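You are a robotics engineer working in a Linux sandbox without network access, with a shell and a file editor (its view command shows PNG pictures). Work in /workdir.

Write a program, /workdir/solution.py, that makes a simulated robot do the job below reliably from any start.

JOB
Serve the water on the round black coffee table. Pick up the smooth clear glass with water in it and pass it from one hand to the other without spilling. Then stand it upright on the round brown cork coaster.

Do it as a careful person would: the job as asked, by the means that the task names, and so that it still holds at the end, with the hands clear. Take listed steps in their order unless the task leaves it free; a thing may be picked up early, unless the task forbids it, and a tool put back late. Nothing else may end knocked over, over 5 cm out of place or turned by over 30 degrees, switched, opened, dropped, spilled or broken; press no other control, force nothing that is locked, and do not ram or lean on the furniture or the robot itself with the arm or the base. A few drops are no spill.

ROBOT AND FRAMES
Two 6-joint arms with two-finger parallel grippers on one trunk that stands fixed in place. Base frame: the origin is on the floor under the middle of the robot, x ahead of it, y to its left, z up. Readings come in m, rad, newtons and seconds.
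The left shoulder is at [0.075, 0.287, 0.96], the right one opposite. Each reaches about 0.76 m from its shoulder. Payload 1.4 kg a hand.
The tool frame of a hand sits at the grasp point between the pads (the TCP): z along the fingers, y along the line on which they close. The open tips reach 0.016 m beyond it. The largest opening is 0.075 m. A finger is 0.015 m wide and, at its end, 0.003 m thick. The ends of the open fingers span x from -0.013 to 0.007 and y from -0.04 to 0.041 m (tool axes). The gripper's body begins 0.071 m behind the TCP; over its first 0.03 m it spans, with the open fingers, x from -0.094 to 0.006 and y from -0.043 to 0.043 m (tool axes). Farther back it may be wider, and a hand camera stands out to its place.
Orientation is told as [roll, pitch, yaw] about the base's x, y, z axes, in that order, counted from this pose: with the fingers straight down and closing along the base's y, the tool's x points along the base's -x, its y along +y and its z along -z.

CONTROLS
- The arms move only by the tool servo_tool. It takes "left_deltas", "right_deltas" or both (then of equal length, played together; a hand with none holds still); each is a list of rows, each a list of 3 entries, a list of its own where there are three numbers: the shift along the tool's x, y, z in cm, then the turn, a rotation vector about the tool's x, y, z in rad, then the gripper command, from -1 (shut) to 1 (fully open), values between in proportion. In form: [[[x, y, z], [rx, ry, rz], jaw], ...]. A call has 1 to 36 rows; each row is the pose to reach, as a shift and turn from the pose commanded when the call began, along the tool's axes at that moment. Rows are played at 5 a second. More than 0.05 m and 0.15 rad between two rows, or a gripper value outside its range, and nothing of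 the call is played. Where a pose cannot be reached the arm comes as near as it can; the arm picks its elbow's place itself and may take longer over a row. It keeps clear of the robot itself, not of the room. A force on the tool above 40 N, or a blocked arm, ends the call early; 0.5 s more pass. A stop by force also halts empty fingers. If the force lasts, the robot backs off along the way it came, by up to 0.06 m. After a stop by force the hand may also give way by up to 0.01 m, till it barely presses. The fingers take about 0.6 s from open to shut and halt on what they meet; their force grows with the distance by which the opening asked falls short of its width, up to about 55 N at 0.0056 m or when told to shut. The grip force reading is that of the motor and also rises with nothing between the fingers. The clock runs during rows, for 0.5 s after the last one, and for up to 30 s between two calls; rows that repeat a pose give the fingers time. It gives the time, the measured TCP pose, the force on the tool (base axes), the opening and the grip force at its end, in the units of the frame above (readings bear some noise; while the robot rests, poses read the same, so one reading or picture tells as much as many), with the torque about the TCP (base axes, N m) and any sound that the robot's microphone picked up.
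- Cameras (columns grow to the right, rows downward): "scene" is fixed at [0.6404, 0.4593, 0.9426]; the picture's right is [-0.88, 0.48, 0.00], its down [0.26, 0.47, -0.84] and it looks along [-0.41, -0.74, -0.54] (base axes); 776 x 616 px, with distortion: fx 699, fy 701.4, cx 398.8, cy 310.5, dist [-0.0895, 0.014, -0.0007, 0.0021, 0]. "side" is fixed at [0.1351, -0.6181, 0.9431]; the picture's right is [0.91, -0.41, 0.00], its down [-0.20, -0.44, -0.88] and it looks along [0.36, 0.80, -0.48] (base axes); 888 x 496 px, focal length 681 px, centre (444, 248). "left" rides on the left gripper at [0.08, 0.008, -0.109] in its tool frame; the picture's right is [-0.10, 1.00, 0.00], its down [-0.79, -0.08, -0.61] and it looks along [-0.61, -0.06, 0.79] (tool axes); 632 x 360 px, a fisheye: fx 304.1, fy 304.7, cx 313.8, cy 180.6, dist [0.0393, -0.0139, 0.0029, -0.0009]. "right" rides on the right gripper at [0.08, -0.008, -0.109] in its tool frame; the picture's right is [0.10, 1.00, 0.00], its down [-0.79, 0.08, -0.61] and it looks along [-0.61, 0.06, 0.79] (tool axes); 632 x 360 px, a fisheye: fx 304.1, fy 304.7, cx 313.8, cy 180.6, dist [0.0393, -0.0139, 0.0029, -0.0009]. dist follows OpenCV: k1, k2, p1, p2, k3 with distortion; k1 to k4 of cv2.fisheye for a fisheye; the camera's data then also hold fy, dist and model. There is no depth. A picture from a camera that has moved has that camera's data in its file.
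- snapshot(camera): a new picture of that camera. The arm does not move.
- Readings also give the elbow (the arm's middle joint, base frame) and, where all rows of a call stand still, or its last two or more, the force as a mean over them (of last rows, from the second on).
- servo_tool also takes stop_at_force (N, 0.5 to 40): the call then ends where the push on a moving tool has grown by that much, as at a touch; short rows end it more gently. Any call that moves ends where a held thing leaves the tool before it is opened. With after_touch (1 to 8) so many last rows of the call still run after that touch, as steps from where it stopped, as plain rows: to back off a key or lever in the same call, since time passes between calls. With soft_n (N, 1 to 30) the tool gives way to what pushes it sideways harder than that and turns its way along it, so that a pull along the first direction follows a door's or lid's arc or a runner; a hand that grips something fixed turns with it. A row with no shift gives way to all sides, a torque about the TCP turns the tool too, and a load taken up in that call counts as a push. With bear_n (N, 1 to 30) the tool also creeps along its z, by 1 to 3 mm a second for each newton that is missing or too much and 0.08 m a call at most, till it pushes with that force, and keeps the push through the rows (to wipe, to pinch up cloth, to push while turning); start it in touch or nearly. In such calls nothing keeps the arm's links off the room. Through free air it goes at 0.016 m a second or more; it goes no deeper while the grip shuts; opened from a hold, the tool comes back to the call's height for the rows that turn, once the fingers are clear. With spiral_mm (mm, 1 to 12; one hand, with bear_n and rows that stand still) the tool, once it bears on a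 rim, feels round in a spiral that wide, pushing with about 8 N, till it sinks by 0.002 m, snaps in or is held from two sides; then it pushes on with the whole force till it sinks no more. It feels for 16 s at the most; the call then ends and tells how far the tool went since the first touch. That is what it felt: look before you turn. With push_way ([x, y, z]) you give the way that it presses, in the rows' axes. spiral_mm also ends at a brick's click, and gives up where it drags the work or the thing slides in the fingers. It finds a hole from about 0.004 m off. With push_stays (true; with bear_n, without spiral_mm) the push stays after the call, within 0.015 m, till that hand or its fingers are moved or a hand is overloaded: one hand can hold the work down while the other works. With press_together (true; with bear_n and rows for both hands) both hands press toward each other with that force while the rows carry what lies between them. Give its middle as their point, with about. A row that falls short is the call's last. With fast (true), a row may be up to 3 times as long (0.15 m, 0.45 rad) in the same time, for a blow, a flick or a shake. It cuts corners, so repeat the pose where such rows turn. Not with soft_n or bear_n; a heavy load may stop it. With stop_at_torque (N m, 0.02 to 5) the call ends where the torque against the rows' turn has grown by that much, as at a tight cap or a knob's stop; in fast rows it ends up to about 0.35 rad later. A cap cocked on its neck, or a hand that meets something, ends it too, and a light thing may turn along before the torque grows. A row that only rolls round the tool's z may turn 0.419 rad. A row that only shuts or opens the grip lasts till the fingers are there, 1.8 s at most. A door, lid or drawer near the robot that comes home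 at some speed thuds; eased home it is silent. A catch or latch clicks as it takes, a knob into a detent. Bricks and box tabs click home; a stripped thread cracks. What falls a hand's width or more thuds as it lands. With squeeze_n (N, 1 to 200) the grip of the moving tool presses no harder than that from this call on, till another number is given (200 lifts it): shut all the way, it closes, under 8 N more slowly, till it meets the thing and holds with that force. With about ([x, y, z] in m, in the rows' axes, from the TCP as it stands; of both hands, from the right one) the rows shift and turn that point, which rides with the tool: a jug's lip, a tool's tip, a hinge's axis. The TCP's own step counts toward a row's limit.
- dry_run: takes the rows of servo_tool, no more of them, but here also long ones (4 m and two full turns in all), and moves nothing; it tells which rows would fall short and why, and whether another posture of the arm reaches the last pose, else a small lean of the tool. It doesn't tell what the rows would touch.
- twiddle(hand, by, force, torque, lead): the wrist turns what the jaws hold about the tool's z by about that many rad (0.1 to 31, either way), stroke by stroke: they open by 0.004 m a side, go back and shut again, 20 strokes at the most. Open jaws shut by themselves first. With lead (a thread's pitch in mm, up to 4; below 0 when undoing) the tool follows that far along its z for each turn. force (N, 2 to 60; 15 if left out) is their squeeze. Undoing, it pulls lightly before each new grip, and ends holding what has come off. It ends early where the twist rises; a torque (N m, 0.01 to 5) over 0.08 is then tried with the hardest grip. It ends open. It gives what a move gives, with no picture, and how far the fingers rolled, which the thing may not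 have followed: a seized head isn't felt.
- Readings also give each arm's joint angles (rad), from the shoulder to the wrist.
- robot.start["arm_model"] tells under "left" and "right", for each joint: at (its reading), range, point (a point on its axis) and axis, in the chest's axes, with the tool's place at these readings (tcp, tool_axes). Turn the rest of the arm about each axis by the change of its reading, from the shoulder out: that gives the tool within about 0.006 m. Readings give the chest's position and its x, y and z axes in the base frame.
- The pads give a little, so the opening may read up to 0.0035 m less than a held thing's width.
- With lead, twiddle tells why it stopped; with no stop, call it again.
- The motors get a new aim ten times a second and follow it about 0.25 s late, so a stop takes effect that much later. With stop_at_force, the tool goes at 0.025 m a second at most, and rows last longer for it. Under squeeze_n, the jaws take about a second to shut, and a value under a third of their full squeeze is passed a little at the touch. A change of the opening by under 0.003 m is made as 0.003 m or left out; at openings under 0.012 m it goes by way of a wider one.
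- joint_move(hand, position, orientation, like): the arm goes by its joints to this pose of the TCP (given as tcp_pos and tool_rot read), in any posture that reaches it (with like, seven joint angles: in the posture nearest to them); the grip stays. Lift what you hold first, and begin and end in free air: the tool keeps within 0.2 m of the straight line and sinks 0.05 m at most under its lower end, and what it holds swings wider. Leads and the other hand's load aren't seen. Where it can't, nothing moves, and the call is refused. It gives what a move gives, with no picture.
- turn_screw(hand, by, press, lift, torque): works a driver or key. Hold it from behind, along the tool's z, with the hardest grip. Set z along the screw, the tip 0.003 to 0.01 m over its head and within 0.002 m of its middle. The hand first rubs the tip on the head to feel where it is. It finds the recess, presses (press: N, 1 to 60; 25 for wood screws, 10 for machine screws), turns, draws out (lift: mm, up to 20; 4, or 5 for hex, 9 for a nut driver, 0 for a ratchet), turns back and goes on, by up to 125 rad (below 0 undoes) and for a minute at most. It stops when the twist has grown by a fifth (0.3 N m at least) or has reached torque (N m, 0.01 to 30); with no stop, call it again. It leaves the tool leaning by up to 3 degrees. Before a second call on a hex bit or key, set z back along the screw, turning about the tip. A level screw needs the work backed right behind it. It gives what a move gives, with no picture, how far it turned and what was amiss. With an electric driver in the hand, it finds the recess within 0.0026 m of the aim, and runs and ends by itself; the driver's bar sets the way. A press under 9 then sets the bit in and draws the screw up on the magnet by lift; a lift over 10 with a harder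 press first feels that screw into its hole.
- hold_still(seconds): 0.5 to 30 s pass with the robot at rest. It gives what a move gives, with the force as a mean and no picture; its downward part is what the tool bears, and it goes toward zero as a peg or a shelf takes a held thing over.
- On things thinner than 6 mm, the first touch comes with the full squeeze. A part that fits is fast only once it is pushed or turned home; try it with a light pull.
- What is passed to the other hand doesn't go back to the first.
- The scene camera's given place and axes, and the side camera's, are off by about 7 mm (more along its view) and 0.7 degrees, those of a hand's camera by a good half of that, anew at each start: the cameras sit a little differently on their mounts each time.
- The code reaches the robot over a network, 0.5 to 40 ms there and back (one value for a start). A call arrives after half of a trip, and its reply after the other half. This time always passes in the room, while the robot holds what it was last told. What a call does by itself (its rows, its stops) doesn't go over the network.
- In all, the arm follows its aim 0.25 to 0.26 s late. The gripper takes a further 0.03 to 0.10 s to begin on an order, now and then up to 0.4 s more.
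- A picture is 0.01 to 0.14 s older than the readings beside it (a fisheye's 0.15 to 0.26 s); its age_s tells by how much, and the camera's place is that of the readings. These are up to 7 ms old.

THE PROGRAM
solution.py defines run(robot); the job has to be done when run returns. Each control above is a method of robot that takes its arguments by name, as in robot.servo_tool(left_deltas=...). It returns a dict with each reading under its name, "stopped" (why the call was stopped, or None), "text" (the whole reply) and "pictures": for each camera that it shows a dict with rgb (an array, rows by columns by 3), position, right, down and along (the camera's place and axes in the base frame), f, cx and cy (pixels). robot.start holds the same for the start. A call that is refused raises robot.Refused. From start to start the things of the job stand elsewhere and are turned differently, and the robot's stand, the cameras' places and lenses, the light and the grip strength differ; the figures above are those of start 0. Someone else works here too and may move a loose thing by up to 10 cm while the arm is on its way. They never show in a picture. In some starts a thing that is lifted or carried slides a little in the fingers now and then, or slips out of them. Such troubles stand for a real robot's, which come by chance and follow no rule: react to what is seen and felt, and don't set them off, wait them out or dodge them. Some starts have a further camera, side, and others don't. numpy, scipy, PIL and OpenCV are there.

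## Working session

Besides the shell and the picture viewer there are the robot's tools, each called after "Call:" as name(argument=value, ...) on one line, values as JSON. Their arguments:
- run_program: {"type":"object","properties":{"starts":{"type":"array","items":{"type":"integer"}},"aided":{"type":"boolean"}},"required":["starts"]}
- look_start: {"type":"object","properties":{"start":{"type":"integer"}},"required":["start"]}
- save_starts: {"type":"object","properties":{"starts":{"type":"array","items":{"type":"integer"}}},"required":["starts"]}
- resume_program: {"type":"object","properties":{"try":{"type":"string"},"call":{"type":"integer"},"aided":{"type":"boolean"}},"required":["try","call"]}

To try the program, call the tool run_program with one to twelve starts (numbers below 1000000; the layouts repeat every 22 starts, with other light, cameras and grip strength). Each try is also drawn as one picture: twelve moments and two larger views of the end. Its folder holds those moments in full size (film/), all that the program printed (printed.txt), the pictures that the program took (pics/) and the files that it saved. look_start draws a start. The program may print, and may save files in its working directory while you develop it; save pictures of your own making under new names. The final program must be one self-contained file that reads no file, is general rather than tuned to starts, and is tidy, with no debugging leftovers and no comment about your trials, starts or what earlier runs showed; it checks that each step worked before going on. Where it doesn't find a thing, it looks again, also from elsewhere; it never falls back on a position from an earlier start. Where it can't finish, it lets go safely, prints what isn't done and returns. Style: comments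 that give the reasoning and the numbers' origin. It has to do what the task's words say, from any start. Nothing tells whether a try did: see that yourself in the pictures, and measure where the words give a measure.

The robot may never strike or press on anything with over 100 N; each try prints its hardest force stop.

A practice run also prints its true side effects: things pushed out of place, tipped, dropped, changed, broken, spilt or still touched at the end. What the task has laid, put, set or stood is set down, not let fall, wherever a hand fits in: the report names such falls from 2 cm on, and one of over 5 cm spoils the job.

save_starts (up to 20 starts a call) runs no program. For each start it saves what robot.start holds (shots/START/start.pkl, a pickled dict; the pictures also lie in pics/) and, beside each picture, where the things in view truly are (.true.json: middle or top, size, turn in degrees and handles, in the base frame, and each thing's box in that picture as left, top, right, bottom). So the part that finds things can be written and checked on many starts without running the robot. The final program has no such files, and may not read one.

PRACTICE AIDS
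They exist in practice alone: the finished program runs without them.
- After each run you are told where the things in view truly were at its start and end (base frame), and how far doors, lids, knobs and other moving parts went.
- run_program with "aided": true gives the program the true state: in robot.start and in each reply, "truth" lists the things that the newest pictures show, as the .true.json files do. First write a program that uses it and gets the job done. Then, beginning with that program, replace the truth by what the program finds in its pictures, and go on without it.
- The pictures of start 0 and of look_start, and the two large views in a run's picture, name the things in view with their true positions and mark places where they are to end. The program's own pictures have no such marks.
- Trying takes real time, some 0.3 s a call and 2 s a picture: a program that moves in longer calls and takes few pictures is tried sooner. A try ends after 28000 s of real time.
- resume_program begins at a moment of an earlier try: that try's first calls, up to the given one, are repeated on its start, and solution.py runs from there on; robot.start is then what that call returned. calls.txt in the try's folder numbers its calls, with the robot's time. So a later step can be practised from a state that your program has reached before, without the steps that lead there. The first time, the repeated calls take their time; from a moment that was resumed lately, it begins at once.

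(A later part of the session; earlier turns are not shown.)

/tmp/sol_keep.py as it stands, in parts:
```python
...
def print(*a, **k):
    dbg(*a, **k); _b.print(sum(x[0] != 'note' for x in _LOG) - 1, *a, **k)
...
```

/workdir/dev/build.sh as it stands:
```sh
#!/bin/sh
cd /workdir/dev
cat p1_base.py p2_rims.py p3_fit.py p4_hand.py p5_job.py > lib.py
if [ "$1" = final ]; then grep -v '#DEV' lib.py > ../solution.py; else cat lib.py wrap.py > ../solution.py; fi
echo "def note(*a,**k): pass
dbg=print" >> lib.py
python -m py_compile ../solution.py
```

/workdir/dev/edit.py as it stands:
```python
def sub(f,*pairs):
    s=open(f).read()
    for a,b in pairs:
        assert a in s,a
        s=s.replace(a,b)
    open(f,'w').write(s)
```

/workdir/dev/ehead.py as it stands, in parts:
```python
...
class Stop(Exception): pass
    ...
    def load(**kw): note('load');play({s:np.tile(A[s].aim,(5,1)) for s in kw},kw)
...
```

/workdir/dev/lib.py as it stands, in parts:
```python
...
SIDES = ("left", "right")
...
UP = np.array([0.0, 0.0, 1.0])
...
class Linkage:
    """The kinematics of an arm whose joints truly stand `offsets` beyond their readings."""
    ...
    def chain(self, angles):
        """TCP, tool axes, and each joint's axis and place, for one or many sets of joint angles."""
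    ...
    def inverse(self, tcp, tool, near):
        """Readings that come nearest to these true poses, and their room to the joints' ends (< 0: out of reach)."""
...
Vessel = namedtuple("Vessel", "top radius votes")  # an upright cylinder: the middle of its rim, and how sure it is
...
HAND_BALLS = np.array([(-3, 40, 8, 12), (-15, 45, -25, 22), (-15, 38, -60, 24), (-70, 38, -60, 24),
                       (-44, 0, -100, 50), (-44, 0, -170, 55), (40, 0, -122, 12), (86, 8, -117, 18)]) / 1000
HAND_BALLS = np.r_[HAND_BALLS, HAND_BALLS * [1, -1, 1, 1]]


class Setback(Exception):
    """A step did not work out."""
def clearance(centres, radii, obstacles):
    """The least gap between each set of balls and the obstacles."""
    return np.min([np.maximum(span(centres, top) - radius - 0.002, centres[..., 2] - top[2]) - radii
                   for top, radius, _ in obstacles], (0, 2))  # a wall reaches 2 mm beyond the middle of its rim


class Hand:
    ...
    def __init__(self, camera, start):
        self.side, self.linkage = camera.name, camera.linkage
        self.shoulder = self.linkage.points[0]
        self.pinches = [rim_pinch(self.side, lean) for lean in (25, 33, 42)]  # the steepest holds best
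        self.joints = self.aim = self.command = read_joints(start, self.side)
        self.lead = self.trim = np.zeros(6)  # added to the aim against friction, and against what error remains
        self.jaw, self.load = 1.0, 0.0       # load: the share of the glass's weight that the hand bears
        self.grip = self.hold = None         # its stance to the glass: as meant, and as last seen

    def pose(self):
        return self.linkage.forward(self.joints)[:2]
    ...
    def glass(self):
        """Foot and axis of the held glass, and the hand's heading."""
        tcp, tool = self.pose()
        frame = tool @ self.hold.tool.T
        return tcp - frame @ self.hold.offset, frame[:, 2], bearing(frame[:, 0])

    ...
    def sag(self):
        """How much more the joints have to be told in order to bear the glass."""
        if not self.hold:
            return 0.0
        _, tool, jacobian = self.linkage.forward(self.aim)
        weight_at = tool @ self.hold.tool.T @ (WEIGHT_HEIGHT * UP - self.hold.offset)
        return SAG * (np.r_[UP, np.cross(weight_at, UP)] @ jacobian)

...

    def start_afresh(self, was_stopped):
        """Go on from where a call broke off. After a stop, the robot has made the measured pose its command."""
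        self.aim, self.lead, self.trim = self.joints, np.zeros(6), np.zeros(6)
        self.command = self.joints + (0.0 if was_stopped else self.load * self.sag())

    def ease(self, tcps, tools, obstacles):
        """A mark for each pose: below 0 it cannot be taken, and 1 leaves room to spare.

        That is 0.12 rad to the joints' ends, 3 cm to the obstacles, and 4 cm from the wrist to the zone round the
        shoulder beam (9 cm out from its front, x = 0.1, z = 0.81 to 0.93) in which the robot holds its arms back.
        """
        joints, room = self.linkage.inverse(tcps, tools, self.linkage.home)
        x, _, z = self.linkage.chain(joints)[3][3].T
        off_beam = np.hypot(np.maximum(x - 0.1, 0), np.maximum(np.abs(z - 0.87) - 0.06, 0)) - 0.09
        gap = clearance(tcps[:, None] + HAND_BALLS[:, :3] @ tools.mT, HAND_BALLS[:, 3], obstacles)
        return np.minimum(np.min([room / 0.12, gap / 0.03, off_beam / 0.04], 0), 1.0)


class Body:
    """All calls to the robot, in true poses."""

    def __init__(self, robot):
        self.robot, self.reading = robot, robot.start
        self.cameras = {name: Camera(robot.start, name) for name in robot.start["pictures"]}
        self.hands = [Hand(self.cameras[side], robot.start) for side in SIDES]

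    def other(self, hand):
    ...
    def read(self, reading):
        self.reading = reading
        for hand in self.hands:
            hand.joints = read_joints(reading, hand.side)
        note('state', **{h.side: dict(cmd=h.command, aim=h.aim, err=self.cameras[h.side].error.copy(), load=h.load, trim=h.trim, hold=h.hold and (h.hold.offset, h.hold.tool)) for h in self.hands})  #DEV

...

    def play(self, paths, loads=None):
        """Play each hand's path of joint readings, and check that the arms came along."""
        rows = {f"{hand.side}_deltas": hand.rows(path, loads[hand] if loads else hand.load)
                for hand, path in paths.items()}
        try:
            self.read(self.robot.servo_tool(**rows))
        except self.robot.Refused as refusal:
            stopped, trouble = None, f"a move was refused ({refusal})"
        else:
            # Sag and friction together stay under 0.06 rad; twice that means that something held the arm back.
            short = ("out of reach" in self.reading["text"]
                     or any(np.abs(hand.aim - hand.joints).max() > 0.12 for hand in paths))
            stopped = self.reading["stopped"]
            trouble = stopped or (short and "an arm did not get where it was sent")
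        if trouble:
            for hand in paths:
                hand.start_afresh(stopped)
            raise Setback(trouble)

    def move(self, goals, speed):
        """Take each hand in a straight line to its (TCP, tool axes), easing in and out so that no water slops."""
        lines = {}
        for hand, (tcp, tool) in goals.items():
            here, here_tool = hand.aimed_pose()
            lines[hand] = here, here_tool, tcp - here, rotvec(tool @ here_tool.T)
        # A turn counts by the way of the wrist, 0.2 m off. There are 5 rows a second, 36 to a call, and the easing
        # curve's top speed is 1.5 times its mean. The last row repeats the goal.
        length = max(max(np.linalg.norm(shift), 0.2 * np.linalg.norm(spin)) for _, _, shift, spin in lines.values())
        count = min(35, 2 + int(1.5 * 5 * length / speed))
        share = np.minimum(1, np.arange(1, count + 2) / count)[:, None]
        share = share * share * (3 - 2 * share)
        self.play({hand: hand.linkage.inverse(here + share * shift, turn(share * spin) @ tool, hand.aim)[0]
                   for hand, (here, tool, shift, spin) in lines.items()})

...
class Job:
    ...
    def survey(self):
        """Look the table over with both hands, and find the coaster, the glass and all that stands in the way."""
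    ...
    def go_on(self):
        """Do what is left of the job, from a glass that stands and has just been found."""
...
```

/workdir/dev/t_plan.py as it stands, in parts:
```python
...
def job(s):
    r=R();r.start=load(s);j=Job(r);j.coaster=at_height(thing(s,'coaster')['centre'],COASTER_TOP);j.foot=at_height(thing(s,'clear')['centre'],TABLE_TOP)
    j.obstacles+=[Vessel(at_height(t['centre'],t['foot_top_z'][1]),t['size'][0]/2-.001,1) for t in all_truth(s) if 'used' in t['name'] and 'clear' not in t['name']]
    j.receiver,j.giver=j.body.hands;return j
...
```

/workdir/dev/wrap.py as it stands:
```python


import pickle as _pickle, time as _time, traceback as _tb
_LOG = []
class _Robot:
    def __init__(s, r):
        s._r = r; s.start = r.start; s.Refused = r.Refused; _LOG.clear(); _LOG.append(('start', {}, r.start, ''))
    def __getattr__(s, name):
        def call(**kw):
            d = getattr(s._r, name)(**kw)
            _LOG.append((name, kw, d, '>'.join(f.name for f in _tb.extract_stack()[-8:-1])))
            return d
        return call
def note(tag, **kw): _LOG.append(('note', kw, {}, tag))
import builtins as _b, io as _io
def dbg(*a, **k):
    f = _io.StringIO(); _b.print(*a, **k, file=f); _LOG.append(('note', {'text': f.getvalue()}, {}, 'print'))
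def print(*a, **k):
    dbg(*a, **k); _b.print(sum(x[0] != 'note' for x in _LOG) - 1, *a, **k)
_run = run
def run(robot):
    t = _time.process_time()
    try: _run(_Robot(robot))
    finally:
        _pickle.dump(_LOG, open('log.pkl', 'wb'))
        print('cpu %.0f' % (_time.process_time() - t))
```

```bash
cd /workdir/dev; ./build.sh; cat > t_dry.py <<'E'
from an5 import *
import re
out,st=pickle.load(open('../runs/017_start211/dry.pkl','rb'))
K={s:Linkage(st,s,np.zeros(6)) for s in SIDES}
B=[]
for s,kind,path,t in out:
    m=re.search(r'short: row ([\d, ]+) \(row \d+: ([^;]*);',t)
    if not m: B.append((s,kind,None,path[-1],t[:40]));continue
    rows=[int(x) for x in m[1].split(',')]
    B.append((s,kind,rows[0],path[rows[0]-1],m[2]))
if __name__=='__main__':
  np.set_printoptions(formatter={'float':'{:6.3f}'.format},linewidth=220)
  for s,kind,r,q,why in sorted(B,key=lambda b:b[3][1])[::2]:
    tcp,tool,_,P=K[s].chain(q)
    print(s[0],kind,r,q[:5],'elb',P[2][::2],'wr',P[3][::2],why[-12:])
E
python t_dry.py
```

```text
r 3 6 [ 0.200  0.495  2.861 -0.290  1.229] elb [ 0.203  1.192] wr [ 0.209  0.940] robot's body
r 3 6 [ 0.200  0.526  2.744 -0.396  1.798] elb [ 0.210  1.188] wr [ 0.237  0.938] robot's body
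r 3 7 [ 0.500  0.539  2.803 -0.313  1.058] elb [ 0.197  1.187] wr [ 0.205  0.935] robot's body
r 3 6 [ 0.200  0.541  2.754 -0.161  1.047] elb [ 0.213  1.186] wr [ 0.234  0.935] robot's body
r 3 6 [ 0.200  0.546  2.910 -0.158  2.073] elb [ 0.214  1.186] wr [ 0.196  0.934] robot's body
r 3 6 [ 0.200  0.553  2.698  0.007  1.059] elb [ 0.216  1.185] wr [ 0.248  0.935] robot's body
l 3 20 [ 0.890  0.564  2.613 -0.374  1.481] elb [ 0.162  1.183] wr [ 0.194  0.936] robot's body
r 3 15 [ 0.740  0.572  2.590 -0.368  1.540] elb [ 0.180  1.182] wr [ 0.221  0.936] robot's body
r 3 5 [ 0.130  0.581  2.752 -0.476  1.514] elb [ 0.224  1.181] wr [ 0.236  0.929] robot's body
r 3 21 [ 0.920  0.594  2.698 -0.604  1.843] elb [ 0.162  1.179] wr [ 0.175  0.928] robot's body
l 3 21 [ 0.920  0.604  2.768 -0.754  1.560] elb [ 0.163  1.177] wr [ 0.165  0.925] robot's body
r 3 23 [ 0.980  0.609  2.531 -0.301  2.005] elb [ 0.155  1.177] wr [ 0.189  0.932] robot's body
r 3 7 [ 0.500  0.622  2.962 -0.896  1.842] elb [ 0.213  1.175] wr [ 0.168  0.928] robot's body
l 3 18 [ 0.830  0.623  2.737 -0.479  2.227] elb [ 0.178  1.174] wr [ 0.181  0.922] robot's body
r 3 10 [ 0.590  0.635  2.601 -0.305  0.900] elb [ 0.207  1.173] wr [ 0.237  0.923] robot's body
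l 3 3 [ 0.001  0.642  2.632 -0.322  1.760] elb [ 0.238  1.172] wr [ 0.266  0.921] robot's body
r 3 9 [ 0.560  0.645  2.976 -0.980  1.408] elb [ 0.212  1.171] wr [ 0.161  0.926] robot's body
r 3 24 [ 1.010  0.660  2.430 -0.420  1.333] elb [ 0.157  1.169] wr [ 0.195  0.927] robot's body
r 3 16 [ 0.770  0.668  2.688 -0.727  1.074] elb [ 0.192  1.167] wr [ 0.197  0.915] robot's body
r 3 7 [ 0.500  0.675  2.944 -0.794  2.205] elb [ 0.223  1.166] wr [ 0.170  0.921] robot's body
l 3 19 [ 0.860  0.692  2.502 -0.556  1.064] elb [ 0.183  1.163] wr [ 0.214  0.915] robot's body
r 3 10 [ 0.590  0.697  2.353  0.226  0.883] elb [ 0.218  1.162] wr [ 0.286  0.924] robot's body
r 3 22 [ 0.950  0.706  2.255 -0.156  1.162] elb [ 0.171  1.161] wr [ 0.231  0.931] robot's body
r 3 8 [ 0.530  0.711  2.937 -0.975  2.110] elb [ 0.226  1.160] wr [ 0.169  0.917] robot's body
r 3 21 [ 0.920  0.716  2.727 -1.000  1.541] elb [ 0.177  1.159] wr [ 0.168  0.907] robot's body
r 3 27 [ 1.100  0.720  2.356 -0.359  2.143] elb [ 0.148  1.159] wr [ 0.183  0.918] robot's body
r 3 26 [ 1.070  0.721  2.525 -0.777  1.773] elb [ 0.153  1.158] wr [ 0.170  0.909] robot's body
r 3 30 [ 1.190  0.738  2.220 -0.330  1.681] elb [ 0.134  1.155] wr [ 0.172  0.926] robot's body
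r 3 26 [ 1.070  0.750  2.379 -0.653  1.339] elb [ 0.156  1.153] wr [ 0.186  0.909] robot's body
r 3 29 [ 1.160  0.779  2.296 -0.627  1.657] elb [ 0.142  1.148] wr [ 0.173  0.908] robot's body
r 3 23 [ 0.980  0.790  1.993  0.077  1.780] elb [ 0.176  1.146] wr [ 0.255  0.937] robot's body
r 3 7 [ 0.500  0.807  2.994 -1.249  1.172] elb [ 0.245  1.143] wr [ 0.155  0.912] robot's body
l 3 30 [ 1.190  0.812  1.951  0.040  1.479] elb [ 0.139  1.142] wr [ 0.193  0.936] robot's body
l 3 29 [ 1.160  0.813  2.019 -0.183  1.382] elb [ 0.145  1.141] wr [ 0.197  0.926] robot's body
r 3 31 [ 1.220  0.825  1.976 -0.085  1.886] elb [ 0.134  1.139] wr [ 0.181  0.928] robot's body
r 3 27 [ 1.100  0.834  2.095 -0.414  1.239] elb [ 0.158  1.137] wr [ 0.208  0.911] robot's body
l 2 29 [ 1.160  0.849  2.133 -0.149  1.256] elb [ 0.147  1.134] wr [ 0.187  0.902] robot's body
r 3 32 [ 1.250  0.884  1.790  0.119  1.544] elb [ 0.131  1.127] wr [ 0.183  0.936] robot's body
l 2 25 [ 1.040  0.921  2.264 -0.405  1.320] elb [ 0.177  1.120] wr [ 0.202  0.872] robot's body
r 3 28 [ 1.130  0.926  1.682  0.298  1.310] elb [ 0.159  1.119] wr [ 0.234  0.938] robot's body
r 3 33 [ 1.280  0.929  1.744 -0.016  1.779] elb [ 0.127  1.118] wr [ 0.174  0.927] robot's body
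l 3 27 [ 1.100  0.934  1.671  0.236  1.753] elb [ 0.166  1.117] wr [ 0.246  0.937] robot's body
l 3 30 [ 1.190  0.941  1.716  0.003  1.355] elb [ 0.147  1.115] wr [ 0.209  0.927] robot's body
l 3 27 [ 1.100  0.958  1.647  0.252  1.125] elb [ 0.167  1.112] wr [ 0.247  0.932] robot's body
r 2 30 [ 1.190  0.985  1.858 -0.101  1.752] elb [ 0.149  1.106] wr [ 0.197  0.890] robot's body
r 3 28 [ 1.130  0.991  1.547  0.311  1.764] elb [ 0.163  1.105] wr [ 0.243  0.937] robot's body
l 2 20 [ 0.890  0.997  2.427 -0.703  1.694] elb [ 0.212  1.103] wr [ 0.206  0.851] robot's body
l 2 25 [ 1.040  1.020  2.178 -0.474  1.706] elb [ 0.184  1.098] wr [ 0.208  0.850] robot's body
l 2 26 [ 1.070  1.026  2.141 -0.461  1.539] elb [ 0.178  1.097] wr [ 0.204  0.850] robot's body
r 2 19 [ 0.860  1.060  2.417 -0.744  1.413] elb [ 0.223  1.089] wr [ 0.208  0.838] robot's body
r 2 24 [ 1.010  1.067  2.200 -0.510  1.359] elb [ 0.194  1.087] wr [ 0.209  0.837] robot's body
r 2 25 [ 1.040  1.083  2.127 -0.504  1.602] elb [ 0.188  1.084] wr [ 0.210  0.835] robot's body
r 2 31 [ 1.220  1.105  1.593  0.075  1.331] elb [ 0.148  1.079] wr [ 0.203  0.883] robot's body
r 2 23 [ 0.980  1.110  2.251 -0.655  1.563] elb [ 0.203  1.078] wr [ 0.206  0.825] robot's body
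l 2 26 [ 1.070  1.120  2.070 -0.485  1.603] elb [ 0.184  1.075] wr [ 0.207  0.827] robot's body
r 2 29 [ 1.160  1.155  1.798 -0.162  1.304] elb [ 0.165  1.067] wr [ 0.206  0.837] robot's body
r 2 32 [ 1.250  1.215  1.441  0.052  1.515] elb [ 0.145  1.052] wr [ 0.197  0.863] robot's body
l 3 32 [ 1.250  1.251  0.997  0.564  1.689] elb [ 0.145  1.043] wr [ 0.218  0.936] robot's body
l 2 22 [ 0.950  1.258  2.198 -0.741  1.473] elb [ 0.218  1.041] wr [ 0.207  0.790] robot's body
r 2 29 [ 1.160  1.279  1.705 -0.236  1.376] elb [ 0.169  1.036] wr [ 0.208  0.803] robot's body
r 2 28 [ 1.130  1.293  1.806 -0.393  1.551] elb [ 0.177  1.032] wr [ 0.207  0.790] robot's body
r 2 33 [ 1.280  1.302  1.107  0.304  1.487] elb [ 0.139  1.030] wr [ 0.199  0.888] robot's body
r 2 31 [ 1.220  1.319  1.440  0.001  1.352] elb [ 0.155  1.026] wr [ 0.205  0.821] robot's body
r 1 19 [ 0.860  1.336  2.270 -1.211  0.484] elb [ 0.241  1.021] wr [ 0.204  0.776] robot's body
l 2 33 [ 1.280  1.350  0.997  0.417  1.346] elb [ 0.140  1.018] wr [ 0.202  0.889] robot's body
r 2 28 [ 1.130  1.357  1.860 -0.490  1.713] elb [ 0.179  1.016] wr [ 0.196  0.767] robot's body
r 1 7 [ 0.500  1.361  2.516 -0.491  0.360] elb [ 0.304  1.015] wr [ 0.199  0.793] robot's body
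l 2 34 [ 1.310  1.367  0.932  0.411  1.500] elb [ 0.132  1.013] wr [ 0.189  0.895] robot's body
r 2 23 [ 0.980  1.371  2.142 -0.775  1.741] elb [ 0.215  1.012] wr [ 0.197  0.762] robot's body
l 2 34 [ 1.310  1.378  0.906  0.453  1.402] elb [ 0.132  1.011] wr [ 0.190  0.896] robot's body
r 1 25 [ 1.040  1.389  2.062 -1.390  0.812] elb [ 0.202  1.008] wr [ 0.193  0.756] robot's body
r 1 7 [ 0.500  1.393  2.497 -1.245  0.399] elb [ 0.306  1.007] wr [ 0.198  0.786] robot's body
r 2 29 [ 1.160  1.398  1.730 -0.371  1.359] elb [ 0.172  1.005] wr [ 0.197  0.761] robot's body
r 1 28 [ 1.130  1.416  1.867 -1.316  1.085] elb [ 0.180  1.001] wr [ 0.191  0.750] robot's body
r 1 28 [ 1.130  1.423  1.765 -1.197  2.150] elb [ 0.180  0.999] wr [ 0.201  0.751] robot's body
r 1 28 [ 1.130  1.425  1.863 -1.359  1.804] elb [ 0.180  0.998] wr [ 0.190  0.747] robot's body
r 1 28 [ 1.130  1.429  1.830 -1.329  1.344] elb [ 0.180  0.997] wr [ 0.193  0.747] robot's body
r 1 28 [ 1.130  1.432  1.762 -1.244  1.172] elb [ 0.180  0.996] wr [ 0.200  0.749] robot's body
r 1 28 [ 1.130  1.433  1.808 -1.318  1.686] elb [ 0.180  0.996] wr [ 0.195  0.747] robot's body
r 1 30 [ 1.190  1.435  1.573 -0.868  0.687] elb [ 0.165  0.996] wr [ 0.199  0.761] robot's body
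l 1 30 [ 1.190  1.444  1.616 -1.027  0.873] elb [ 0.165  0.993] wr [ 0.195  0.754] robot's body
r 2 33 [ 1.280  1.446  1.037  0.260  1.389] elb [ 0.141  0.993] wr [ 0.198  0.836] robot's body
r 1 29 [ 1.160  1.452  1.681 -1.206  1.762] elb [ 0.173  0.991] wr [ 0.198  0.747] robot's body
l 1 29 [ 1.160  1.458  1.655 -1.191  1.475] elb [ 0.173  0.990] wr [ 0.200  0.747] robot's body
r 1 30 [ 1.190  1.470  1.591 -1.130  1.818] elb [ 0.165  0.987] wr [ 0.195  0.747] robot's body
r 1 30 [ 1.190  1.490  1.513 -1.079  1.731] elb [ 0.165  0.981] wr [ 0.200  0.747] robot's body
r 2 31 [ 1.220  1.503  1.278  0.027  1.285] elb [ 0.158  0.978] wr [ 0.207  0.770] robot's body
r 1 31 [ 1.220  1.510  1.431 -1.003  1.888] elb [ 0.158  0.976] wr [ 0.195  0.748] robot's body
r 1 31 [ 1.220  1.517  1.374 -0.893  0.971] elb [ 0.158  0.974] wr [ 0.198  0.752] robot's body
r 2 32 [ 1.250  1.518  1.257 -0.048  1.431] elb [ 0.150  0.974] wr [ 0.195  0.767] robot's body
r 1 31 [ 1.220  1.522  1.346 -0.848  2.236] elb [ 0.158  0.973] wr [ 0.200  0.753] robot's body
r 1 6 [ 0.200  1.529  2.639 -1.281  0.361] elb [ 0.338  0.971] wr [ 0.163  0.793] robot's body
r 1 31 [ 1.220  1.534  1.298 -0.795  0.862] elb [ 0.158  0.970] wr [ 0.203  0.755] robot's body
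r 1 31 [ 1.220  1.553  1.294 -0.910  1.265] elb [ 0.158  0.965] wr [ 0.202  0.748] robot's body
r 1 32 [ 1.250  1.569  1.173 -0.647  0.751] elb [ 0.150  0.961] wr [ 0.197  0.758] robot's body
r 2 32 [ 1.250  1.593  0.939  0.176  1.625] elb [ 0.150  0.954] wr [ 0.209  0.788] robot's body
r 0 28 [ 1.130  1.623  1.769 -1.289  0.738] elb [ 0.181  0.946] wr [ 0.180  0.694] robot's body
r 0 29 [ 1.160  1.644  1.661 -1.231  0.787] elb [ 0.173  0.941] wr [ 0.181  0.689] robot's body
r 0 29 [ 1.160  1.710  1.304 -0.960  0.826] elb [ 0.173  0.923] wr [ 0.209  0.688] robot's body
r 0 25 [ 1.040  1.733  1.474 -1.275  1.318] elb [ 0.202  0.917] wr [ 0.224  0.669] robot's body
l 0 27 [ 1.100  1.743  1.247 -1.066  1.726] elb [ 0.187  0.915] wr [ 0.231  0.682] robot's body
r 0 24 [ 1.010  1.754  1.524 -1.249  0.883] elb [ 0.209  0.912] wr [ 0.223  0.661] robot's body
r 0 24 [ 1.010  1.774  1.580 -1.413  1.240] elb [ 0.208  0.907] wr [ 0.212  0.655] robot's body
r 0 24 [ 1.010  1.790  1.393 -1.192  2.149] elb [ 0.208  0.903] wr [ 0.234  0.655] robot's body
l 0 26 [ 1.070  1.796  1.076 -0.925  1.190] elb [ 0.193  0.901] wr [ 0.252  0.681] robot's body
r 0 23 [ 0.980  1.800  1.573 -1.324  0.836] elb [ 0.215  0.900] wr [ 0.216  0.648] robot's body
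r 0 24 [ 1.010  1.816  1.445 -1.280  1.030] elb [ 0.207  0.896] wr [ 0.223  0.646] robot's body
l 0 25 [ 1.040  1.828  1.025 -0.912  1.902] elb [ 0.200  0.893] wr [ 0.264  0.675] robot's body
l 0 24 [ 1.010  1.846  1.019 -0.876  2.139] elb [ 0.206  0.888] wr [ 0.272  0.669] robot's body
l 0 24 [ 1.010  1.851  1.050 -0.970  1.816] elb [ 0.206  0.887] wr [ 0.268  0.663] robot's body
r 0 23 [ 0.980  1.893  1.024 -0.932  1.015] elb [ 0.211  0.876] wr [ 0.274  0.651] robot's body
r 0 23 [ 0.980  1.901  1.003 -0.941  1.108] elb [ 0.210  0.875] wr [ 0.275  0.651] robot's body
l 0 23 [ 0.980  1.920  1.041 -0.959  0.956] elb [ 0.210  0.870] wr [ 0.267  0.639] robot's body
l 0 22 [ 0.950  1.933  0.884 -0.877  1.238] elb [ 0.215  0.866] wr [ 0.294  0.653] robot's body
l 0 21 [ 0.920  2.002  0.841 -0.890  1.156] elb [ 0.218  0.850] wr [ 0.296  0.633] robot's body
```

```bash
cd /workdir/dev; cat > t_dry2.py <<'E'
from t_dry import *
from scipy.optimize import differential_evolution
np.set_printoptions(formatter={'float':'{:6.3f}'.format},linewidth=220)
def pts(s,q):
    tcp,tool,_,P=K[s].chain(q)
    return np.array([P[2],(P[2]+P[3])/2,P[3],P[4],P[5],tcp+tool@[.086,0,-.117],tcp+tool@[-.06,0,-.1]])
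hit=[];free=[];info=[]
for (s,kind,path,t),(_,_,r,q,why) in zip(out,B):
    if r is None: free.append(pts(s,q));continue
    if 'body' not in why: print(why);continue
    hit.append(pts(s,q));info.append((s,kind,r,q))
    if r>1: free.append(pts(s,path[r-2]))
hit=np.array(hit);free=np.array(free)
def gap(X,p):
    x0,z0,z1=p[:3]
    return np.hypot(np.maximum(X[...,0]-x0,0),np.maximum(np.maximum(z0-X[...,2],X[...,2]-z1),0))-p[3:]
def cost(p): return np.minimum(np.maximum(gap(hit,p).min(1),0),.03).sum()+np.minimum(np.maximum(-gap(free,p).min(1),0),.03).sum()
for seed in (0,1):
    p=differential_evolution(cost,[(.05,.2),(.7,.9),(.85,1.0)]+[(0,.13)]*7,seed=seed,maxiter=400,tol=1e-4).x
    print(p,cost(p))
g=gap(hit,p);print(np.bincount(g.argmin(1)),np.sort(g.min(1))[-20:],np.sort(gap(free,p).min(1))[:10])
for i in np.argsort(-g.min(1))[:12]: print(info[i],hit[i][[2,5]].ravel())
E
python t_dry2.py
```

```text
[ 0.135  0.791  0.850  0.088  0.049  0.074  0.079  0.070  0.037  0.088] 0.4960642540245498
[ 0.135  0.791  0.850  0.088  0.049  0.074  0.079  0.070  0.037  0.088] 0.49606641484178887
[35 22 79  8  2 19 65] [ 0.005  0.006  0.006  0.006  0.006  0.007  0.007  0.008  0.008  0.008  0.009  0.009  0.009  0.009  0.009  0.009  0.009  0.012  0.012  0.017] [-0.033 -0.029 -0.026 -0.024 -0.013 -0.012 -0.010 -0.008 -0.008 -0.007]
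('right', np.int64(3), 10, array([ 0.590,  0.697,  2.353,  0.226,  0.883, -1.781])) [ 0.286 -0.149  0.924  0.324 -0.204  0.729]
('right', np.int64(3), 15, array([ 0.740,  0.672,  2.465, -0.268,  0.919, -1.138])) [ 0.241 -0.134  0.922  0.282 -0.184  0.729]
('right', np.int64(3), 25, array([ 1.040,  0.846,  2.022, -0.235,  1.069, -0.711])) [ 0.233 -0.005  0.915  0.272 -0.039  0.729]
('right', np.int64(3), 10, array([ 0.590,  0.635,  2.601, -0.305,  0.900, -1.238])) [ 0.237 -0.181  0.923  0.272 -0.237  0.729]
('left', np.int64(3), 27, array([ 1.100,  0.921,  1.736,  0.141,  1.167, -0.833])) [ 0.240 -0.054  0.931  0.289  0.004  0.753]
('right', np.int64(3), 22, array([ 0.950,  0.706,  2.255, -0.156,  1.162, -0.847])) [ 0.231 -0.060  0.931  0.271 -0.125  0.753]
('right', np.int64(3), 26, array([ 1.070,  0.938,  1.770,  0.047,  0.974, -0.942])) [ 0.248  0.043  0.919  0.297  0.010  0.729]
('right', np.int64(3), 22, array([ 0.950,  0.701,  2.192,  0.070,  1.269, -1.022])) [ 0.240 -0.049  0.939  0.291 -0.134  0.776]
('left', np.int64(3), 27, array([ 1.100,  0.958,  1.647,  0.252,  1.125, -0.974])) [ 0.247 -0.068  0.932  0.304 -0.012  0.753]
('right', np.int64(0), 24, array([ 1.010,  1.754,  1.524, -1.249,  0.883, -0.303])) [ 0.223 -0.041  0.661  0.258  0.017  0.489]
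('right', np.int64(0), 25, array([ 1.040,  1.728,  1.566, -1.354,  1.245, -0.123])) [ 0.214 -0.039  0.667  0.249  0.023  0.502]
('right', np.int64(0), 27, array([ 1.100,  1.686,  1.544, -1.263,  2.058,  0.193])) [ 0.205 -0.014  0.680  0.238  0.048  0.513]
```

```bash
cd /workdir/dev; python - <<'E'
from edit import sub
sub('t_dry2.py',("return np.array([P[2],(P[2]+P[3])/2,P[3],P[4],P[5],tcp+tool@[.086,0,-.117],tcp+tool@[-.06,0,-.1]])","return np.r_[np.linspace(P[2],P[3],5),[P[4]],tcp+HAND_BALLS[:,:3]@tool.T]"),
("-p[3:]\n","-np.r_[p[3],[p[4]]*3,p[5],p[6],HAND_BALLS[:,3]+p[7]]\n"),("[(0,.13)]*7","[(0,.13)]*5"),("hit[i][[2,5]]","hit[i][[4,5]]"))
E
python t_dry2.py; cat >> t_dry2.py <<'E'
for p in ([.135,.79,.86,.085,.085,.085,.085,.03],[.15,.775,.875,.07,.07,.07,.07,.0],[.16,.765,.885,.06,.06,.06,.0,.0]):
    p=np.array(p);print(p,np.sort(gap(hit,p).min(1))[-10:],np.percentile(gap(free,p).min(1),[0,5,25,50,75]))
E
python t_dry2.py | tail -3
```

```text
[ 0.136  0.786  0.850  0.087  0.048  0.073  0.083  0.015] 0.6334231184169803
[ 0.136  0.786  0.850  0.087  0.048  0.073  0.083  0.015] 0.6334250196252833
[35  0 18  0 79  7  0  0  0 33  1 29  4  7  0  0  0  9  0  0  0  8] [ 0.008  0.008  0.008  0.009  0.009  0.009  0.009  0.009  0.009  0.010  0.010  0.011  0.012  0.012  0.012  0.012  0.013  0.013  0.013  0.014] [-0.015 -0.013 -0.013 -0.012 -0.011 -0.010 -0.010 -0.010 -0.010 -0.009]
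('right', np.int64(3), 10, array([ 0.590,  0.697,  2.353,  0.226,  0.883, -1.781])) [ 0.286 -0.149  0.924  0.310 -0.132  0.845]
('right', np.int64(3), 22, array([ 0.950,  0.701,  2.192,  0.070,  1.269, -1.022])) [ 0.240 -0.049  0.939  0.270 -0.006  0.873]
('right', np.int64(3), 29, array([ 1.160,  0.944,  1.706,  0.026,  1.321, -0.456])) [ 0.221  0.069  0.927  0.248  0.132  0.879]
('right', np.int64(3), 25, array([ 1.040,  0.846,  2.022, -0.235,  1.069, -0.711])) [ 0.233 -0.005  0.915  0.269  0.056  0.870]
('right', np.int64(3), 22, array([ 0.950,  0.706,  2.255, -0.156,  1.162, -0.847])) [ 0.231 -0.060  0.931  0.267 -0.010  0.874]
('right', np.int64(3), 11, array([ 0.620,  0.540,  2.632, -0.163,  1.246, -1.174])) [ 0.230 -0.179  0.940  0.269 -0.150  0.872]
('left', np.int64(3), 19, array([ 0.860,  0.692,  2.502, -0.556,  1.064, -0.723])) [ 0.214  0.122  0.915  0.260  0.068  0.870]
('right', np.int64(3), 15, array([ 0.740,  0.672,  2.465, -0.268,  0.919, -1.138])) [ 0.241 -0.134  0.922  0.284 -0.095  0.861]
('right', np.int64(3), 20, array([ 0.890,  0.662,  2.367, -0.202,  1.144, -0.905])) [ 0.230 -0.091  0.931  0.268 -0.044  0.873]
('right', np.int64(3), 10, array([ 0.590,  0.635,  2.601, -0.305,  0.900, -1.238])) [ 0.237 -0.181  0.923  0.282 -0.151  0.859]
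('left', np.int64(3), 27, array([ 1.100,  0.921,  1.736,  0.141,  1.167, -0.833])) [ 0.240 -0.054  0.931  0.269 -0.109  0.874]
('right', np.int64(3), 21, array([ 0.920,  0.621,  2.408, -0.139,  1.325, -0.756])) [ 0.218 -0.092  0.938  0.252 -0.047  0.876]
[ 0.135  0.790  0.860  0.085  0.085  0.085  0.085  0.030] [-0.002 -0.002 -0.002 -0.002 -0.001 -0.001 -0.001 -0.000  0.001  0.001] [-0.037 -0.031 -0.022 -0.010 -0.001]
[ 0.150  0.775  0.875  0.070  0.070  0.070  0.070  0.000] [ 0.011  0.012  0.012  0.012  0.013  0.013  0.014  0.014  0.014  0.015] [-0.038 -0.031 -0.021 -0.008  0.000]
[ 0.160  0.765  0.885  0.060  0.060  0.060  0.000  0.000] [ 0.002  0.002  0.002  0.002  0.003  0.003  0.004  0.004  0.004  0.005] [-0.038 -0.033 -0.024 -0.012 -0.002]
```

```bash
cd /workdir/dev; python - <<'E'
from edit import sub
s=open('p4_hand.py').read()
a=s.index("    def start_afresh(");b=s.index("class Body:")
s=s[:a]+'''    def start_afresh(self, was_stopped):
        """Go on from where a call broke off. After a stop, the robot has made the measured pose its command."""
        self.aim, self.lead, self.trim = self.joints, np.zeros(6), np.zeros(6)
        self.command = self.joints + (0.0 if was_stopped else self.load * self.sag())

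    def ease(self, tcps, tools, obstacles):
        """A mark for each pose: below 0 it cannot be taken, and 1 leaves room to spare.

        That is 0.12 rad to the joints' ends, 3 cm to the obstacles and the shoulder beam, and 0.4 rad to any
        posture in which the arm was held back before.
        """
        joints, room = self.linkage.inverse(tcps, tools, self.linkage.home)
        elbow, wrist = self.linkage.chain(joints)[3][2:4]
        centres = np.concatenate([tcps[:, None] + HAND_BALLS[:, :3] @ tools.mT, np.linspace(elbow, wrist, 5, axis=1)], 1)
        radii = np.r_[HAND_BALLS[:, 3], [FOREARM_RADIUS] * 5]
        off_beam = (np.linalg.norm(centres - np.clip(centres, *BEAM), axis=-1) - radii).min(1)
        marks = [room / 0.12, clearance(centres, radii, obstacles) / 0.03, off_beam / 0.03]
        marks += [(np.abs(joints - posture).max(1) - 0.1) / 0.3 for posture in self.held_back_at]
        return np.minimum(np.min(marks, 0), 1.0)


'''+s[b:]
a=s.index("    def play(");b=s.index("    def move(")
s=s[:a]+'''    def send(self, paths, loads=None):
        """Play each hand's path of joint readings. Return why the robot stopped, and the hands that fell short."""
        rows = {f"{hand.side}_deltas": hand.rows(path, loads[hand] if loads else hand.load)
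                for hand, path in paths.items()}
        try:
            self.read(self.robot.servo_tool(**rows))
        except self.robot.Refused:
            stopped, short = None, list(paths)
        else:
            stopped = self.reading["stopped"]
            # Sag and friction together stay under 0.06 rad; twice that means that something held the arm back.
            short = [hand for hand in paths if f"{hand.side} hand out of reach" in self.reading["text"]
                     or np.abs(hand.aim - hand.joints).max() > 0.12]
        if stopped or short:
            for hand in paths:
                hand.start_afresh(stopped)
        return stopped, short

    def play(self, paths, loads=None):
        origins = {hand: hand.aim for hand in paths}
        stopped, short = self.send(paths, loads)
        if stopped:
            raise Setback(stopped)
        if short:
            for hand in short:
                hand.held_back_at.append(hand.joints)
            # At the limit hardly any move is allowed, but the way back is known to be free.
            self.send({hand: np.linspace(hand.aim, origins[hand], len(paths[hand]))[1:] for hand in paths})
            raise Setback(f"the {short[0].side} arm did not get where it was sent")

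'''+s[b:]
open('p4_hand.py','w').write(s)
sub('p4_hand.py',("""HAND_BALLS * [1, -1, 1, 1]]
""","""HAND_BALLS * [1, -1, 1, 1]]
FOREARM_RADIUS = 0.06
BEAM = ([-1.0, -1.0, 0.765], [0.165, 1.0, 0.885])  # the box round the shoulder beam that the robot keeps its arms off
"""),("""as meant, and as last seen
""","""as meant, and as last seen
        self.held_back_at = []
"""))
E
./build.sh
cat > t_mock.py <<'E'
# kinematic dry run of the whole job: least marks along all rows
from t_plan import *
import lib,traceback,sys
from multiprocessing import Pool
lib.dbg=lambda *a,**k:None
def mock(s,foot=None,coaster=None,swap=False,vp=0):
    j=job(s);B=j.body;log=[]
    if foot is not None: j.foot=foot
    if coaster is not None: j.coaster=coaster
    j.giver=j.receiver=None
    if swap: j.giver,j.receiver=B.hands
    def balls(h,q):
        T,R,_,P=h.linkage.chain(q)
        return np.concatenate([T[:,None]+HAND_BALLS[:,:3]@R.mT,np.linspace(P[2],P[3],5,axis=1),P[4][:,None]],1),np.r_[HAND_BALLS[:,3],[.06]*5,.045],T,R
    def play(paths,loads=None):
        tag='>'.join(f.name for f in traceback.extract_stack()[-4:-2]);n=len(next(iter(paths.values())));C={}
        for h in B.hands:
            q=np.array(paths.get(h,[h.aim]*n));c,r,T,R=balls(h,q);C[h]=c
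            if h in paths:
                log.append(('beam',(np.linalg.norm(c-np.clip(c,*BEAM),axis=-1)-r)[:,:-1].min(),h.side,tag))
                log.append(('obst',clearance(c,r,j.obstacles).min(),h.side,tag))
                if not any(x.hold for x in B.hands) and 'pick_up' not in tag and 'release' not in tag: log.append(('glass',clearance(c,r,[Vessel(j.foot+.118*UP,.035,1)]).min(),h.side,tag))
                log.append(('room',np.minimum(q-h.linkage.low,h.linkage.high-q).min(),h.side,tag))
                log.append(('-step',-np.abs(np.diff(np.r_[[h.aim],q],axis=0)).max(),h.side,tag))
                h.aim=h.joints=q[-1]
                if loads: h.load=loads[h]
                if h.hold and h.load: j.foot=h.glass()[0]
        a,b=C.values();d=np.linalg.norm(a[:,:,None]-b[:,None],axis=-1)-r[:,None]-r
        close=j.receiver and j.giver.hold and j.receiver.jaw<1 or 'release' in tag
        log.append(('arms_pass' if close else 'arms',d.min(),'',tag))
    B.play=play;B.holds=lambda h:True;B.look=lambda names=None:[type('V',(),dict(camera=c)) for c in B.cameras.values()]
    j.locate=j.line_up=j.watch=j.find_things=lambda v:None;j.check_surroundings=lambda v,g:None;j.calibrated=True
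    for _ in range(vp): next(j.viewpoints)
    try:
        for k in range(3):
            j.survey()
            if j.placed: break
            j.go_on()
    except Setback as e: return str(e)
    return ('fetch ' if k>1 else '')+' '.join('| %s %.3f %s %s'%(m[0],m[1],m[2][:1],m[3].split('>')[-1]) for key in('beam','obst','glass','room','-step','arms') for m in [min((l for l in log if l[0]==key),key=lambda l:l[1])])
def f(s): return '%2d %s'%(s,mock(s,vp=s//22))
if __name__=='__main__':
    with Pool(2) as p: print('\n'.join(p.map(f,range(40))))
E
python t_plan.py | cut -c1-150 | paste - - | awk '{$1=$1};1'; python t_mock.py
```

```text
pass [0.71, 0.24, -1.29, 0.05] [ 0.468 -0.021 0.431] 65.0 25.0 0 [ 0.47 -0.22] pick ln 70 h 50 m 0.95 | pass [ 0.47 -0.02] off 0.00 h 65 ln 25 m 0.00 | 30 -55 1.00 | 30 -45 1.00 | 30 55 0.99 0.07 0.70
pass [0.87, 0.37, -2.87, 0.07] [0.561 0.058 0.431] 60.0 25.0 1 [ 0.46 -0.02] pick ln 70 h 70 m 0.96 | pass [0.56 0.06] off 0.00 h 60 ln 25 m 0.00 | 30 -50 1.00 | 30 -30 1.00 | 30 50 0.99 0.06 0.70 0.
pass [0.12, 0.25, 0.25, 0.07] [ 0.458 -0.003 0.431] 65.0 25.0 2 [ 0.39 -0.11] pick ln 70 h 75 m 0.94 | pass [ 0.46 -0. ] off 0.09 h 65 ln 25 m 0.00 | 30 -65 0.99 | 30 -50 1.00 | 30 55 0.99 0.04 0.42
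pass [0.85, 0.26, 0.35, 0.07] [0.438 0.057 0.431] 70.0 25.0 3 [ 0.48 -0.13] pick ln 70 h 60 m 0.96 | pass [0.44 0.06] off 0.00 h 70 ln 25 m 0.00 | 30 -45 1.00 | 30 -55 0.98 | 30 60 0.99 0.04 0.41 0.
pass [0.29, 0.32, 0.31, 0.07] [0.487 0.021 0.431] 65.0 25.0 4 [ 0.52 -0.09] pick ln 70 h 60 m 0.96 | pass [0.49 0.02] off 0.09 h 65 ln 25 m 0.00 | 30 -40 1.00 | 30 -45 1.00 | 30 55 0.99 0.04 0.44 0.
pass [0.0, 0.28, 0.1, 0.07] [ 0.449 -0.002 0.431] 70.0 25.0 5 [ 0.53 -0.16] pick ln 70 h 50 m 0.13 | pass [ 0.45 -0. ] off 0.09 h 70 ln 25 m 0.00 | 30 -45 1.00 | 30 -50 1.00 | 30 60 0.98 0.04 0.46
pass [0.9, 0.16, -1.81, 0.07] [ 0.488 -0.007 0.431] 65.0 25.0 6 [ 0.46 -0.2 ] pick ln 70 h 55 m 0.95 | pass [ 0.49 -0.01] off 0.00 h 65 ln 25 m 0.00 | 30 -55 1.00 | 30 -45 1.00 | 30 55 0.99 0.04 0.54
pass [0.99, 0.18, -0.76, 0.07] [0.492 0.038 0.431] 60.0 25.0 7 [ 0.56 -0.15] pick ln 70 h 45 m 0.98 | pass [0.49 0.04] off 0.00 h 60 ln 25 m 0.00 | 30 -45 1.00 | 30 -40 1.00 | 30 50 1.00 0.07 0.46 0.
pass [0.87, 0.27, -0.96, 0.07] [0.504 0.052 0.431] 60.0 25.0 8 [ 0.44 -0.12] pick ln 70 h 65 m 0.95 | pass [0.5 0.05] off 0.00 h 60 ln 25 m 0.00 | 30 -55 1.00 | 30 -40 1.00 | 30 50 1.00 0.04 0.42 0.
pass [0.99, 0.28, -2.15, 0.07] [0.526 0.026 0.431] 55.0 25.0 9 [ 0.47 -0.09] pick ln 70 h 65 m 0.96 | pass [0.53 0.03] off 0.00 h 55 ln 25 m 0.00 | 30 -45 1.00 | 30 -30 1.00 | 30 45 1.00 0.04 0.41 0.
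pass [0.86, 0.29, 0.16, 0.07] [0.47 0.085 0.431] 65.0 25.0 10 [ 0.38 -0.01] pick ln 70 h 80 m 0.96 | pass [0.47 0.08] off 0.00 h 65 ln 25 m 0.00 | 30 -70 0.98 | 30 -45 0.99 | 30 55 1.00 0.04 0.54 0.
pass [0.88, 0.27, 0.35, 0.07] [0.434 0.073 0.431] 70.0 25.0 11 [ 0.5 -0.03] pick ln 70 h 65 m 0.97 | pass [0.43 0.07] off 0.00 h 70 ln 25 m 0.00 | 30 -40 1.00 | 30 -55 0.98 | 30 60 0.99 0.06 0.65 0.
pass [0.81, 0.21, 0.4, 0.07] [0.463 0.039 0.431] 65.0 25.0 12 [ 0.57 -0.06] pick ln 70 h 45 m 0.57 | pass [0.46 0.04] off 0.00 h 65 ln 25 m 0.00 | 30 -35 1.00 | 30 -50 0.99 | 30 55 0.99 0.06 0.65 0.
pass [-0.07, 0.38, 0.3, -0.1] [0.396 0.16 0.431] 75.0 25.0 13 [0.4 0.12] pick ln 70 h 80 m 0.87 | pass [0.4 0.16] off 0.09 h 75 ln 25 m 0.00 | 30 -60 0.97 | 30 -65 0.95 | 30 65 1.00 0.06 0.64 0.10
pass [0.65, 0.33, 0.35, 0.07] [0.42 0.051 0.431] 75.0 25.0 14 [ 0.58 -0. ] pick ln 70 h 30 m 0.11 | pass [0.42 0.05] off 0.00 h 75 ln 25 m 0.00 | 30 -50 0.99 | 30 -60 0.98 | 30 65 0.99 0.06 0.64 0.
pass [0.58, 0.32, 0.33, 0.07] [0.419 0.035 0.431] 75.0 25.0 15 [ 0.49 -0.23] pick ln 70 h 50 m 0.95 | pass [0.42 0.04] off 0.00 h 75 ln 25 m 0.00 | 30 -50 1.00 | 30 -60 0.98 | 30 65 0.99 0.06 0.64 0.
pass [0.99, 0.28, -0.61, 0.07] [0.503 0.069 0.431] 55.0 25.0 16 [ 0.62 -0.09] pick ln 70 h 20 m 0.14 | pass [0.5 0.07] off 0.00 h 55 ln 25 m 0.00 | 30 -60 0.98 | 30 -40 1.00 | 30 45 1.00 0.06 0.59 0.
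pass [0.87, 0.19, -1.03, 0.07] [0.503 0.034 0.431] 60.0 25.0 17 [ 0.38 -0.04] pick ln 70 h 80 m 0.95 | pass [0.5 0.03] off 0.00 h 60 ln 25 m 0.00 | 30 -70 0.98 | 30 -40 1.00 | 30 50 0.99 0.04 0.38 0.
pass [0.22, 0.31, 0.23, 0.04] [0.475 0.01 0.431] 65.0 25.0 18 [ 0.3 -0.09] pick ln 70 h 90 m 0.75 | pass [0.47 0.01] off 0.09 h 65 ln 25 m 0.00 | 20 -70 0.07 | 30 -45 1.00 | 30 55 0.99 0.03 0.39 0.
pass [-0.82, 0.4, -3.02, 0.07] [0.51 0.071 0.431] 55.0 25.0 19 [ 0.54 -0.03] pick ln 70 h 55 m 0.66 | pass [0.51 0.07] off 0.09 h 55 ln 25 m 0.00 | 30 -35 1.00 | 30 -35 1.00 | 30 45 1.00 0.03 0.38 0.
pass [0.99, 0.38, -1.12, 0.07] [0.553 0.078 0.431] 50.0 25.0 20 [ 0.52 -0.06] pick ln 70 h 55 m 0.52 | pass [0.55 0.08] off 0.00 h 50 ln 25 m 0.00 | 30 -40 1.00 | 30 -30 1.00 | 30 40 1.00 0.04 0.43 0.
pass [0.82, 0.22, 0.35, 0.07] [0.449 0.036 0.431] 70.0 25.0 21 [ 0.49 -0.17] pick ln 70 h 55 m 0.96 | pass [0.45 0.04] off 0.00 h 70 ln 25 m 0.00 | 30 -50 1.00 | 30 -50 0.99 | 30 60 0.99 0.06 0.42 0.
 0 | beam 0.031 r pick_up | obst 0.014 l release | glass 0.062 l survey | room 0.000 l survey | -step -0.316 l survey | arms 0.041  pass_over
 1 | beam 0.037 l carry | obst 0.006 l set_down | glass 0.062 l survey | room 0.000 l survey | -step -0.282 r survey | arms 0.041  pass_over
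 2 | beam 0.028 r pick_up | obst 0.040 l carry | glass 0.063 l survey | room 0.000 l survey | -step -0.315 l survey | arms 0.041  pass_over
 3 | beam 0.041 l carry | obst 0.055 r pick_up | glass 0.063 l survey | room 0.000 l survey | -step -0.271 r survey | arms 0.041  pass_over
 4 | beam 0.030 l carry | obst 0.028 r release | glass 0.062 l survey | room 0.000 l survey | -step -0.402 l survey | arms 0.041  pass_over
 5 | beam 0.030 r carry | obst 0.005 r pick_up | glass 0.062 l survey | room 0.000 l survey | -step -0.277 l survey | arms 0.041  pass_over
 6 | beam 0.031 l carry | obst 0.038 l release | glass 0.063 l survey | room 0.000 l survey | -step -0.359 l survey | arms 0.041  pass_over
 7 | beam 0.035 l carry | obst 0.058 r pick_up | glass 0.063 l survey | room 0.000 l survey | -step -0.390 r survey | arms 0.041  pass_over
 8 | beam 0.046 l pick_up | obst 0.006 l set_down | glass 0.062 l survey | room 0.081 r survey | -step -0.251 r survey | arms 0.041  pass_over
 9 | beam 0.032 l pick_up | obst 0.031 l set_down | glass 0.063 l survey | room 0.000 l survey | -step -0.388 l survey | arms 0.041  pass_over
10 | beam 0.033 l carry | obst 0.006 l set_down | glass 0.063 l survey | room 0.000 r survey | -step -0.360 r survey | arms 0.041  pass_over
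11 | beam 0.037 l carry | obst 0.064 r pick_up | glass 0.063 l survey | room 0.000 l survey | -step -0.361 r survey | arms 0.041  pass_over
12 | beam 0.044 l carry | obst 0.008 l set_down | glass 0.062 l survey | room 0.000 r survey | -step -0.403 r survey | arms 0.041  pass_over
13 | beam 0.027 r carry | obst 0.039 r pick_up | glass 0.062 l survey | room 0.000 r survey | -step -0.313 r survey | arms 0.041  pass_over
14 | beam 0.035 l carry | obst 0.030 r close_on | glass 0.063 l survey | room 0.000 l survey | -step -0.354 l survey | arms 0.041  pass_over
15 | beam 0.031 l carry | obst 0.045 r carry | glass 0.063 l survey | room 0.000 l survey | -step -0.404 l survey | arms 0.041  pass_over
16 | beam 0.046 l carry | obst 0.038 r close_on | glass 0.063 l survey | room 0.000 l survey | -step -0.363 r survey | arms 0.041  pass_over
17 | beam 0.038 l carry | obst 0.024 l set_down | glass 0.062 l survey | room 0.000 r survey | -step -0.255 r survey | arms 0.041  pass_over
18 | beam 0.011 r pick_up | obst 0.031 l set_down | glass 0.062 l survey | room 0.000 l survey | -step -0.320 l survey | arms 0.039  pass_over
19 | beam 0.033 l carry | obst 0.070 l carry | glass 0.062 l survey | room 0.000 l survey | -step -0.388 r survey | arms 0.041  pass_over
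20 | beam 0.045 l carry | obst 0.014 r pick_up | glass 0.063 l survey | room 0.000 l survey | -step -0.390 l survey | arms 0.041  pass_over
21 | beam 0.033 l carry | obst 0.063 r pick_up | glass 0.063 l survey | room 0.000 l survey | -step -0.405 l survey | arms 0.041  pass_over
22 | beam 0.031 l carry | obst 0.014 l release | glass 0.062 l survey | room 0.000 l survey | -step -0.321 l survey | arms 0.041  pass_over
23 | beam 0.037 l carry | obst 0.006 l set_down | glass 0.062 l survey | room 0.000 l survey | -step -0.283 r survey | arms 0.041  pass_over
24 | beam 0.030 r carry | obst 0.040 l carry | glass 0.064 l survey | room 0.000 l survey | -step -0.312 l survey | arms 0.041  pass_over
25 | beam 0.042 l carry | obst 0.055 r pick_up | glass 0.063 l survey | room 0.000 l survey | -step -0.267 l survey | arms 0.041  pass_over
26 | beam 0.030 l carry | obst 0.028 r release | glass 0.062 l survey | room 0.000 l survey | -step -0.265 l survey | arms 0.041  pass_over
27 | beam 0.030 r carry | obst 0.005 r pick_up | glass 0.062 l survey | room 0.000 l survey | -step -0.279 l survey | arms 0.041  pass_over
28 | beam 0.031 l carry | obst 0.038 l release | glass 0.063 l survey | room 0.000 l survey | -step -0.366 l survey | arms 0.041  pass_over
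29 | beam 0.034 r survey | obst 0.058 r pick_up | glass 0.063 l survey | room 0.000 l survey | -step -0.365 l survey | arms 0.041  pass_over
30 | beam 0.046 l pick_up | obst 0.006 l set_down | glass 0.062 l survey | room 0.136 r carry | -step -0.235 r survey | arms 0.041  pass_over
31 | beam 0.033 l pick_up | obst 0.031 l set_down | glass 0.063 l survey | room 0.000 l survey | -step -0.379 l survey | arms 0.041  pass_over
32 | beam 0.033 l carry | obst 0.006 l set_down | glass 0.063 l survey | room 0.000 r survey | -step -0.319 r survey | arms 0.041  pass_over
33 | beam 0.037 l carry | obst 0.064 r pick_up | glass 0.063 l survey | room 0.000 l survey | -step -0.267 r survey | arms 0.041  pass_over
34 | beam 0.044 l carry | obst 0.008 l set_down | glass 0.062 l survey | room 0.000 r survey | -step -0.405 r survey | arms 0.041  pass_over
35 | beam 0.021 l survey | obst 0.039 r pick_up | glass 0.062 l survey | room 0.000 r survey | -step -0.322 r survey | arms 0.041  pass_over
36 | beam 0.035 l carry | obst 0.030 r close_on | glass 0.063 l survey | room 0.000 l survey | -step -0.356 r survey | arms 0.041  pass_over
37 | beam 0.031 l carry | obst 0.045 r carry | glass 0.063 l survey | room 0.000 l survey | -step -0.401 l survey | arms 0.041  pass_over
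38 | beam 0.046 l carry | obst 0.038 r close_on | glass 0.063 l survey | room 0.000 l survey | -step -0.387 l survey | arms 0.041  pass_over
39 | beam 0.038 l carry | obst 0.024 l set_down | glass 0.062 l survey | room 0.000 r survey | -step -0.261 r survey | arms 0.041  pass_over
```

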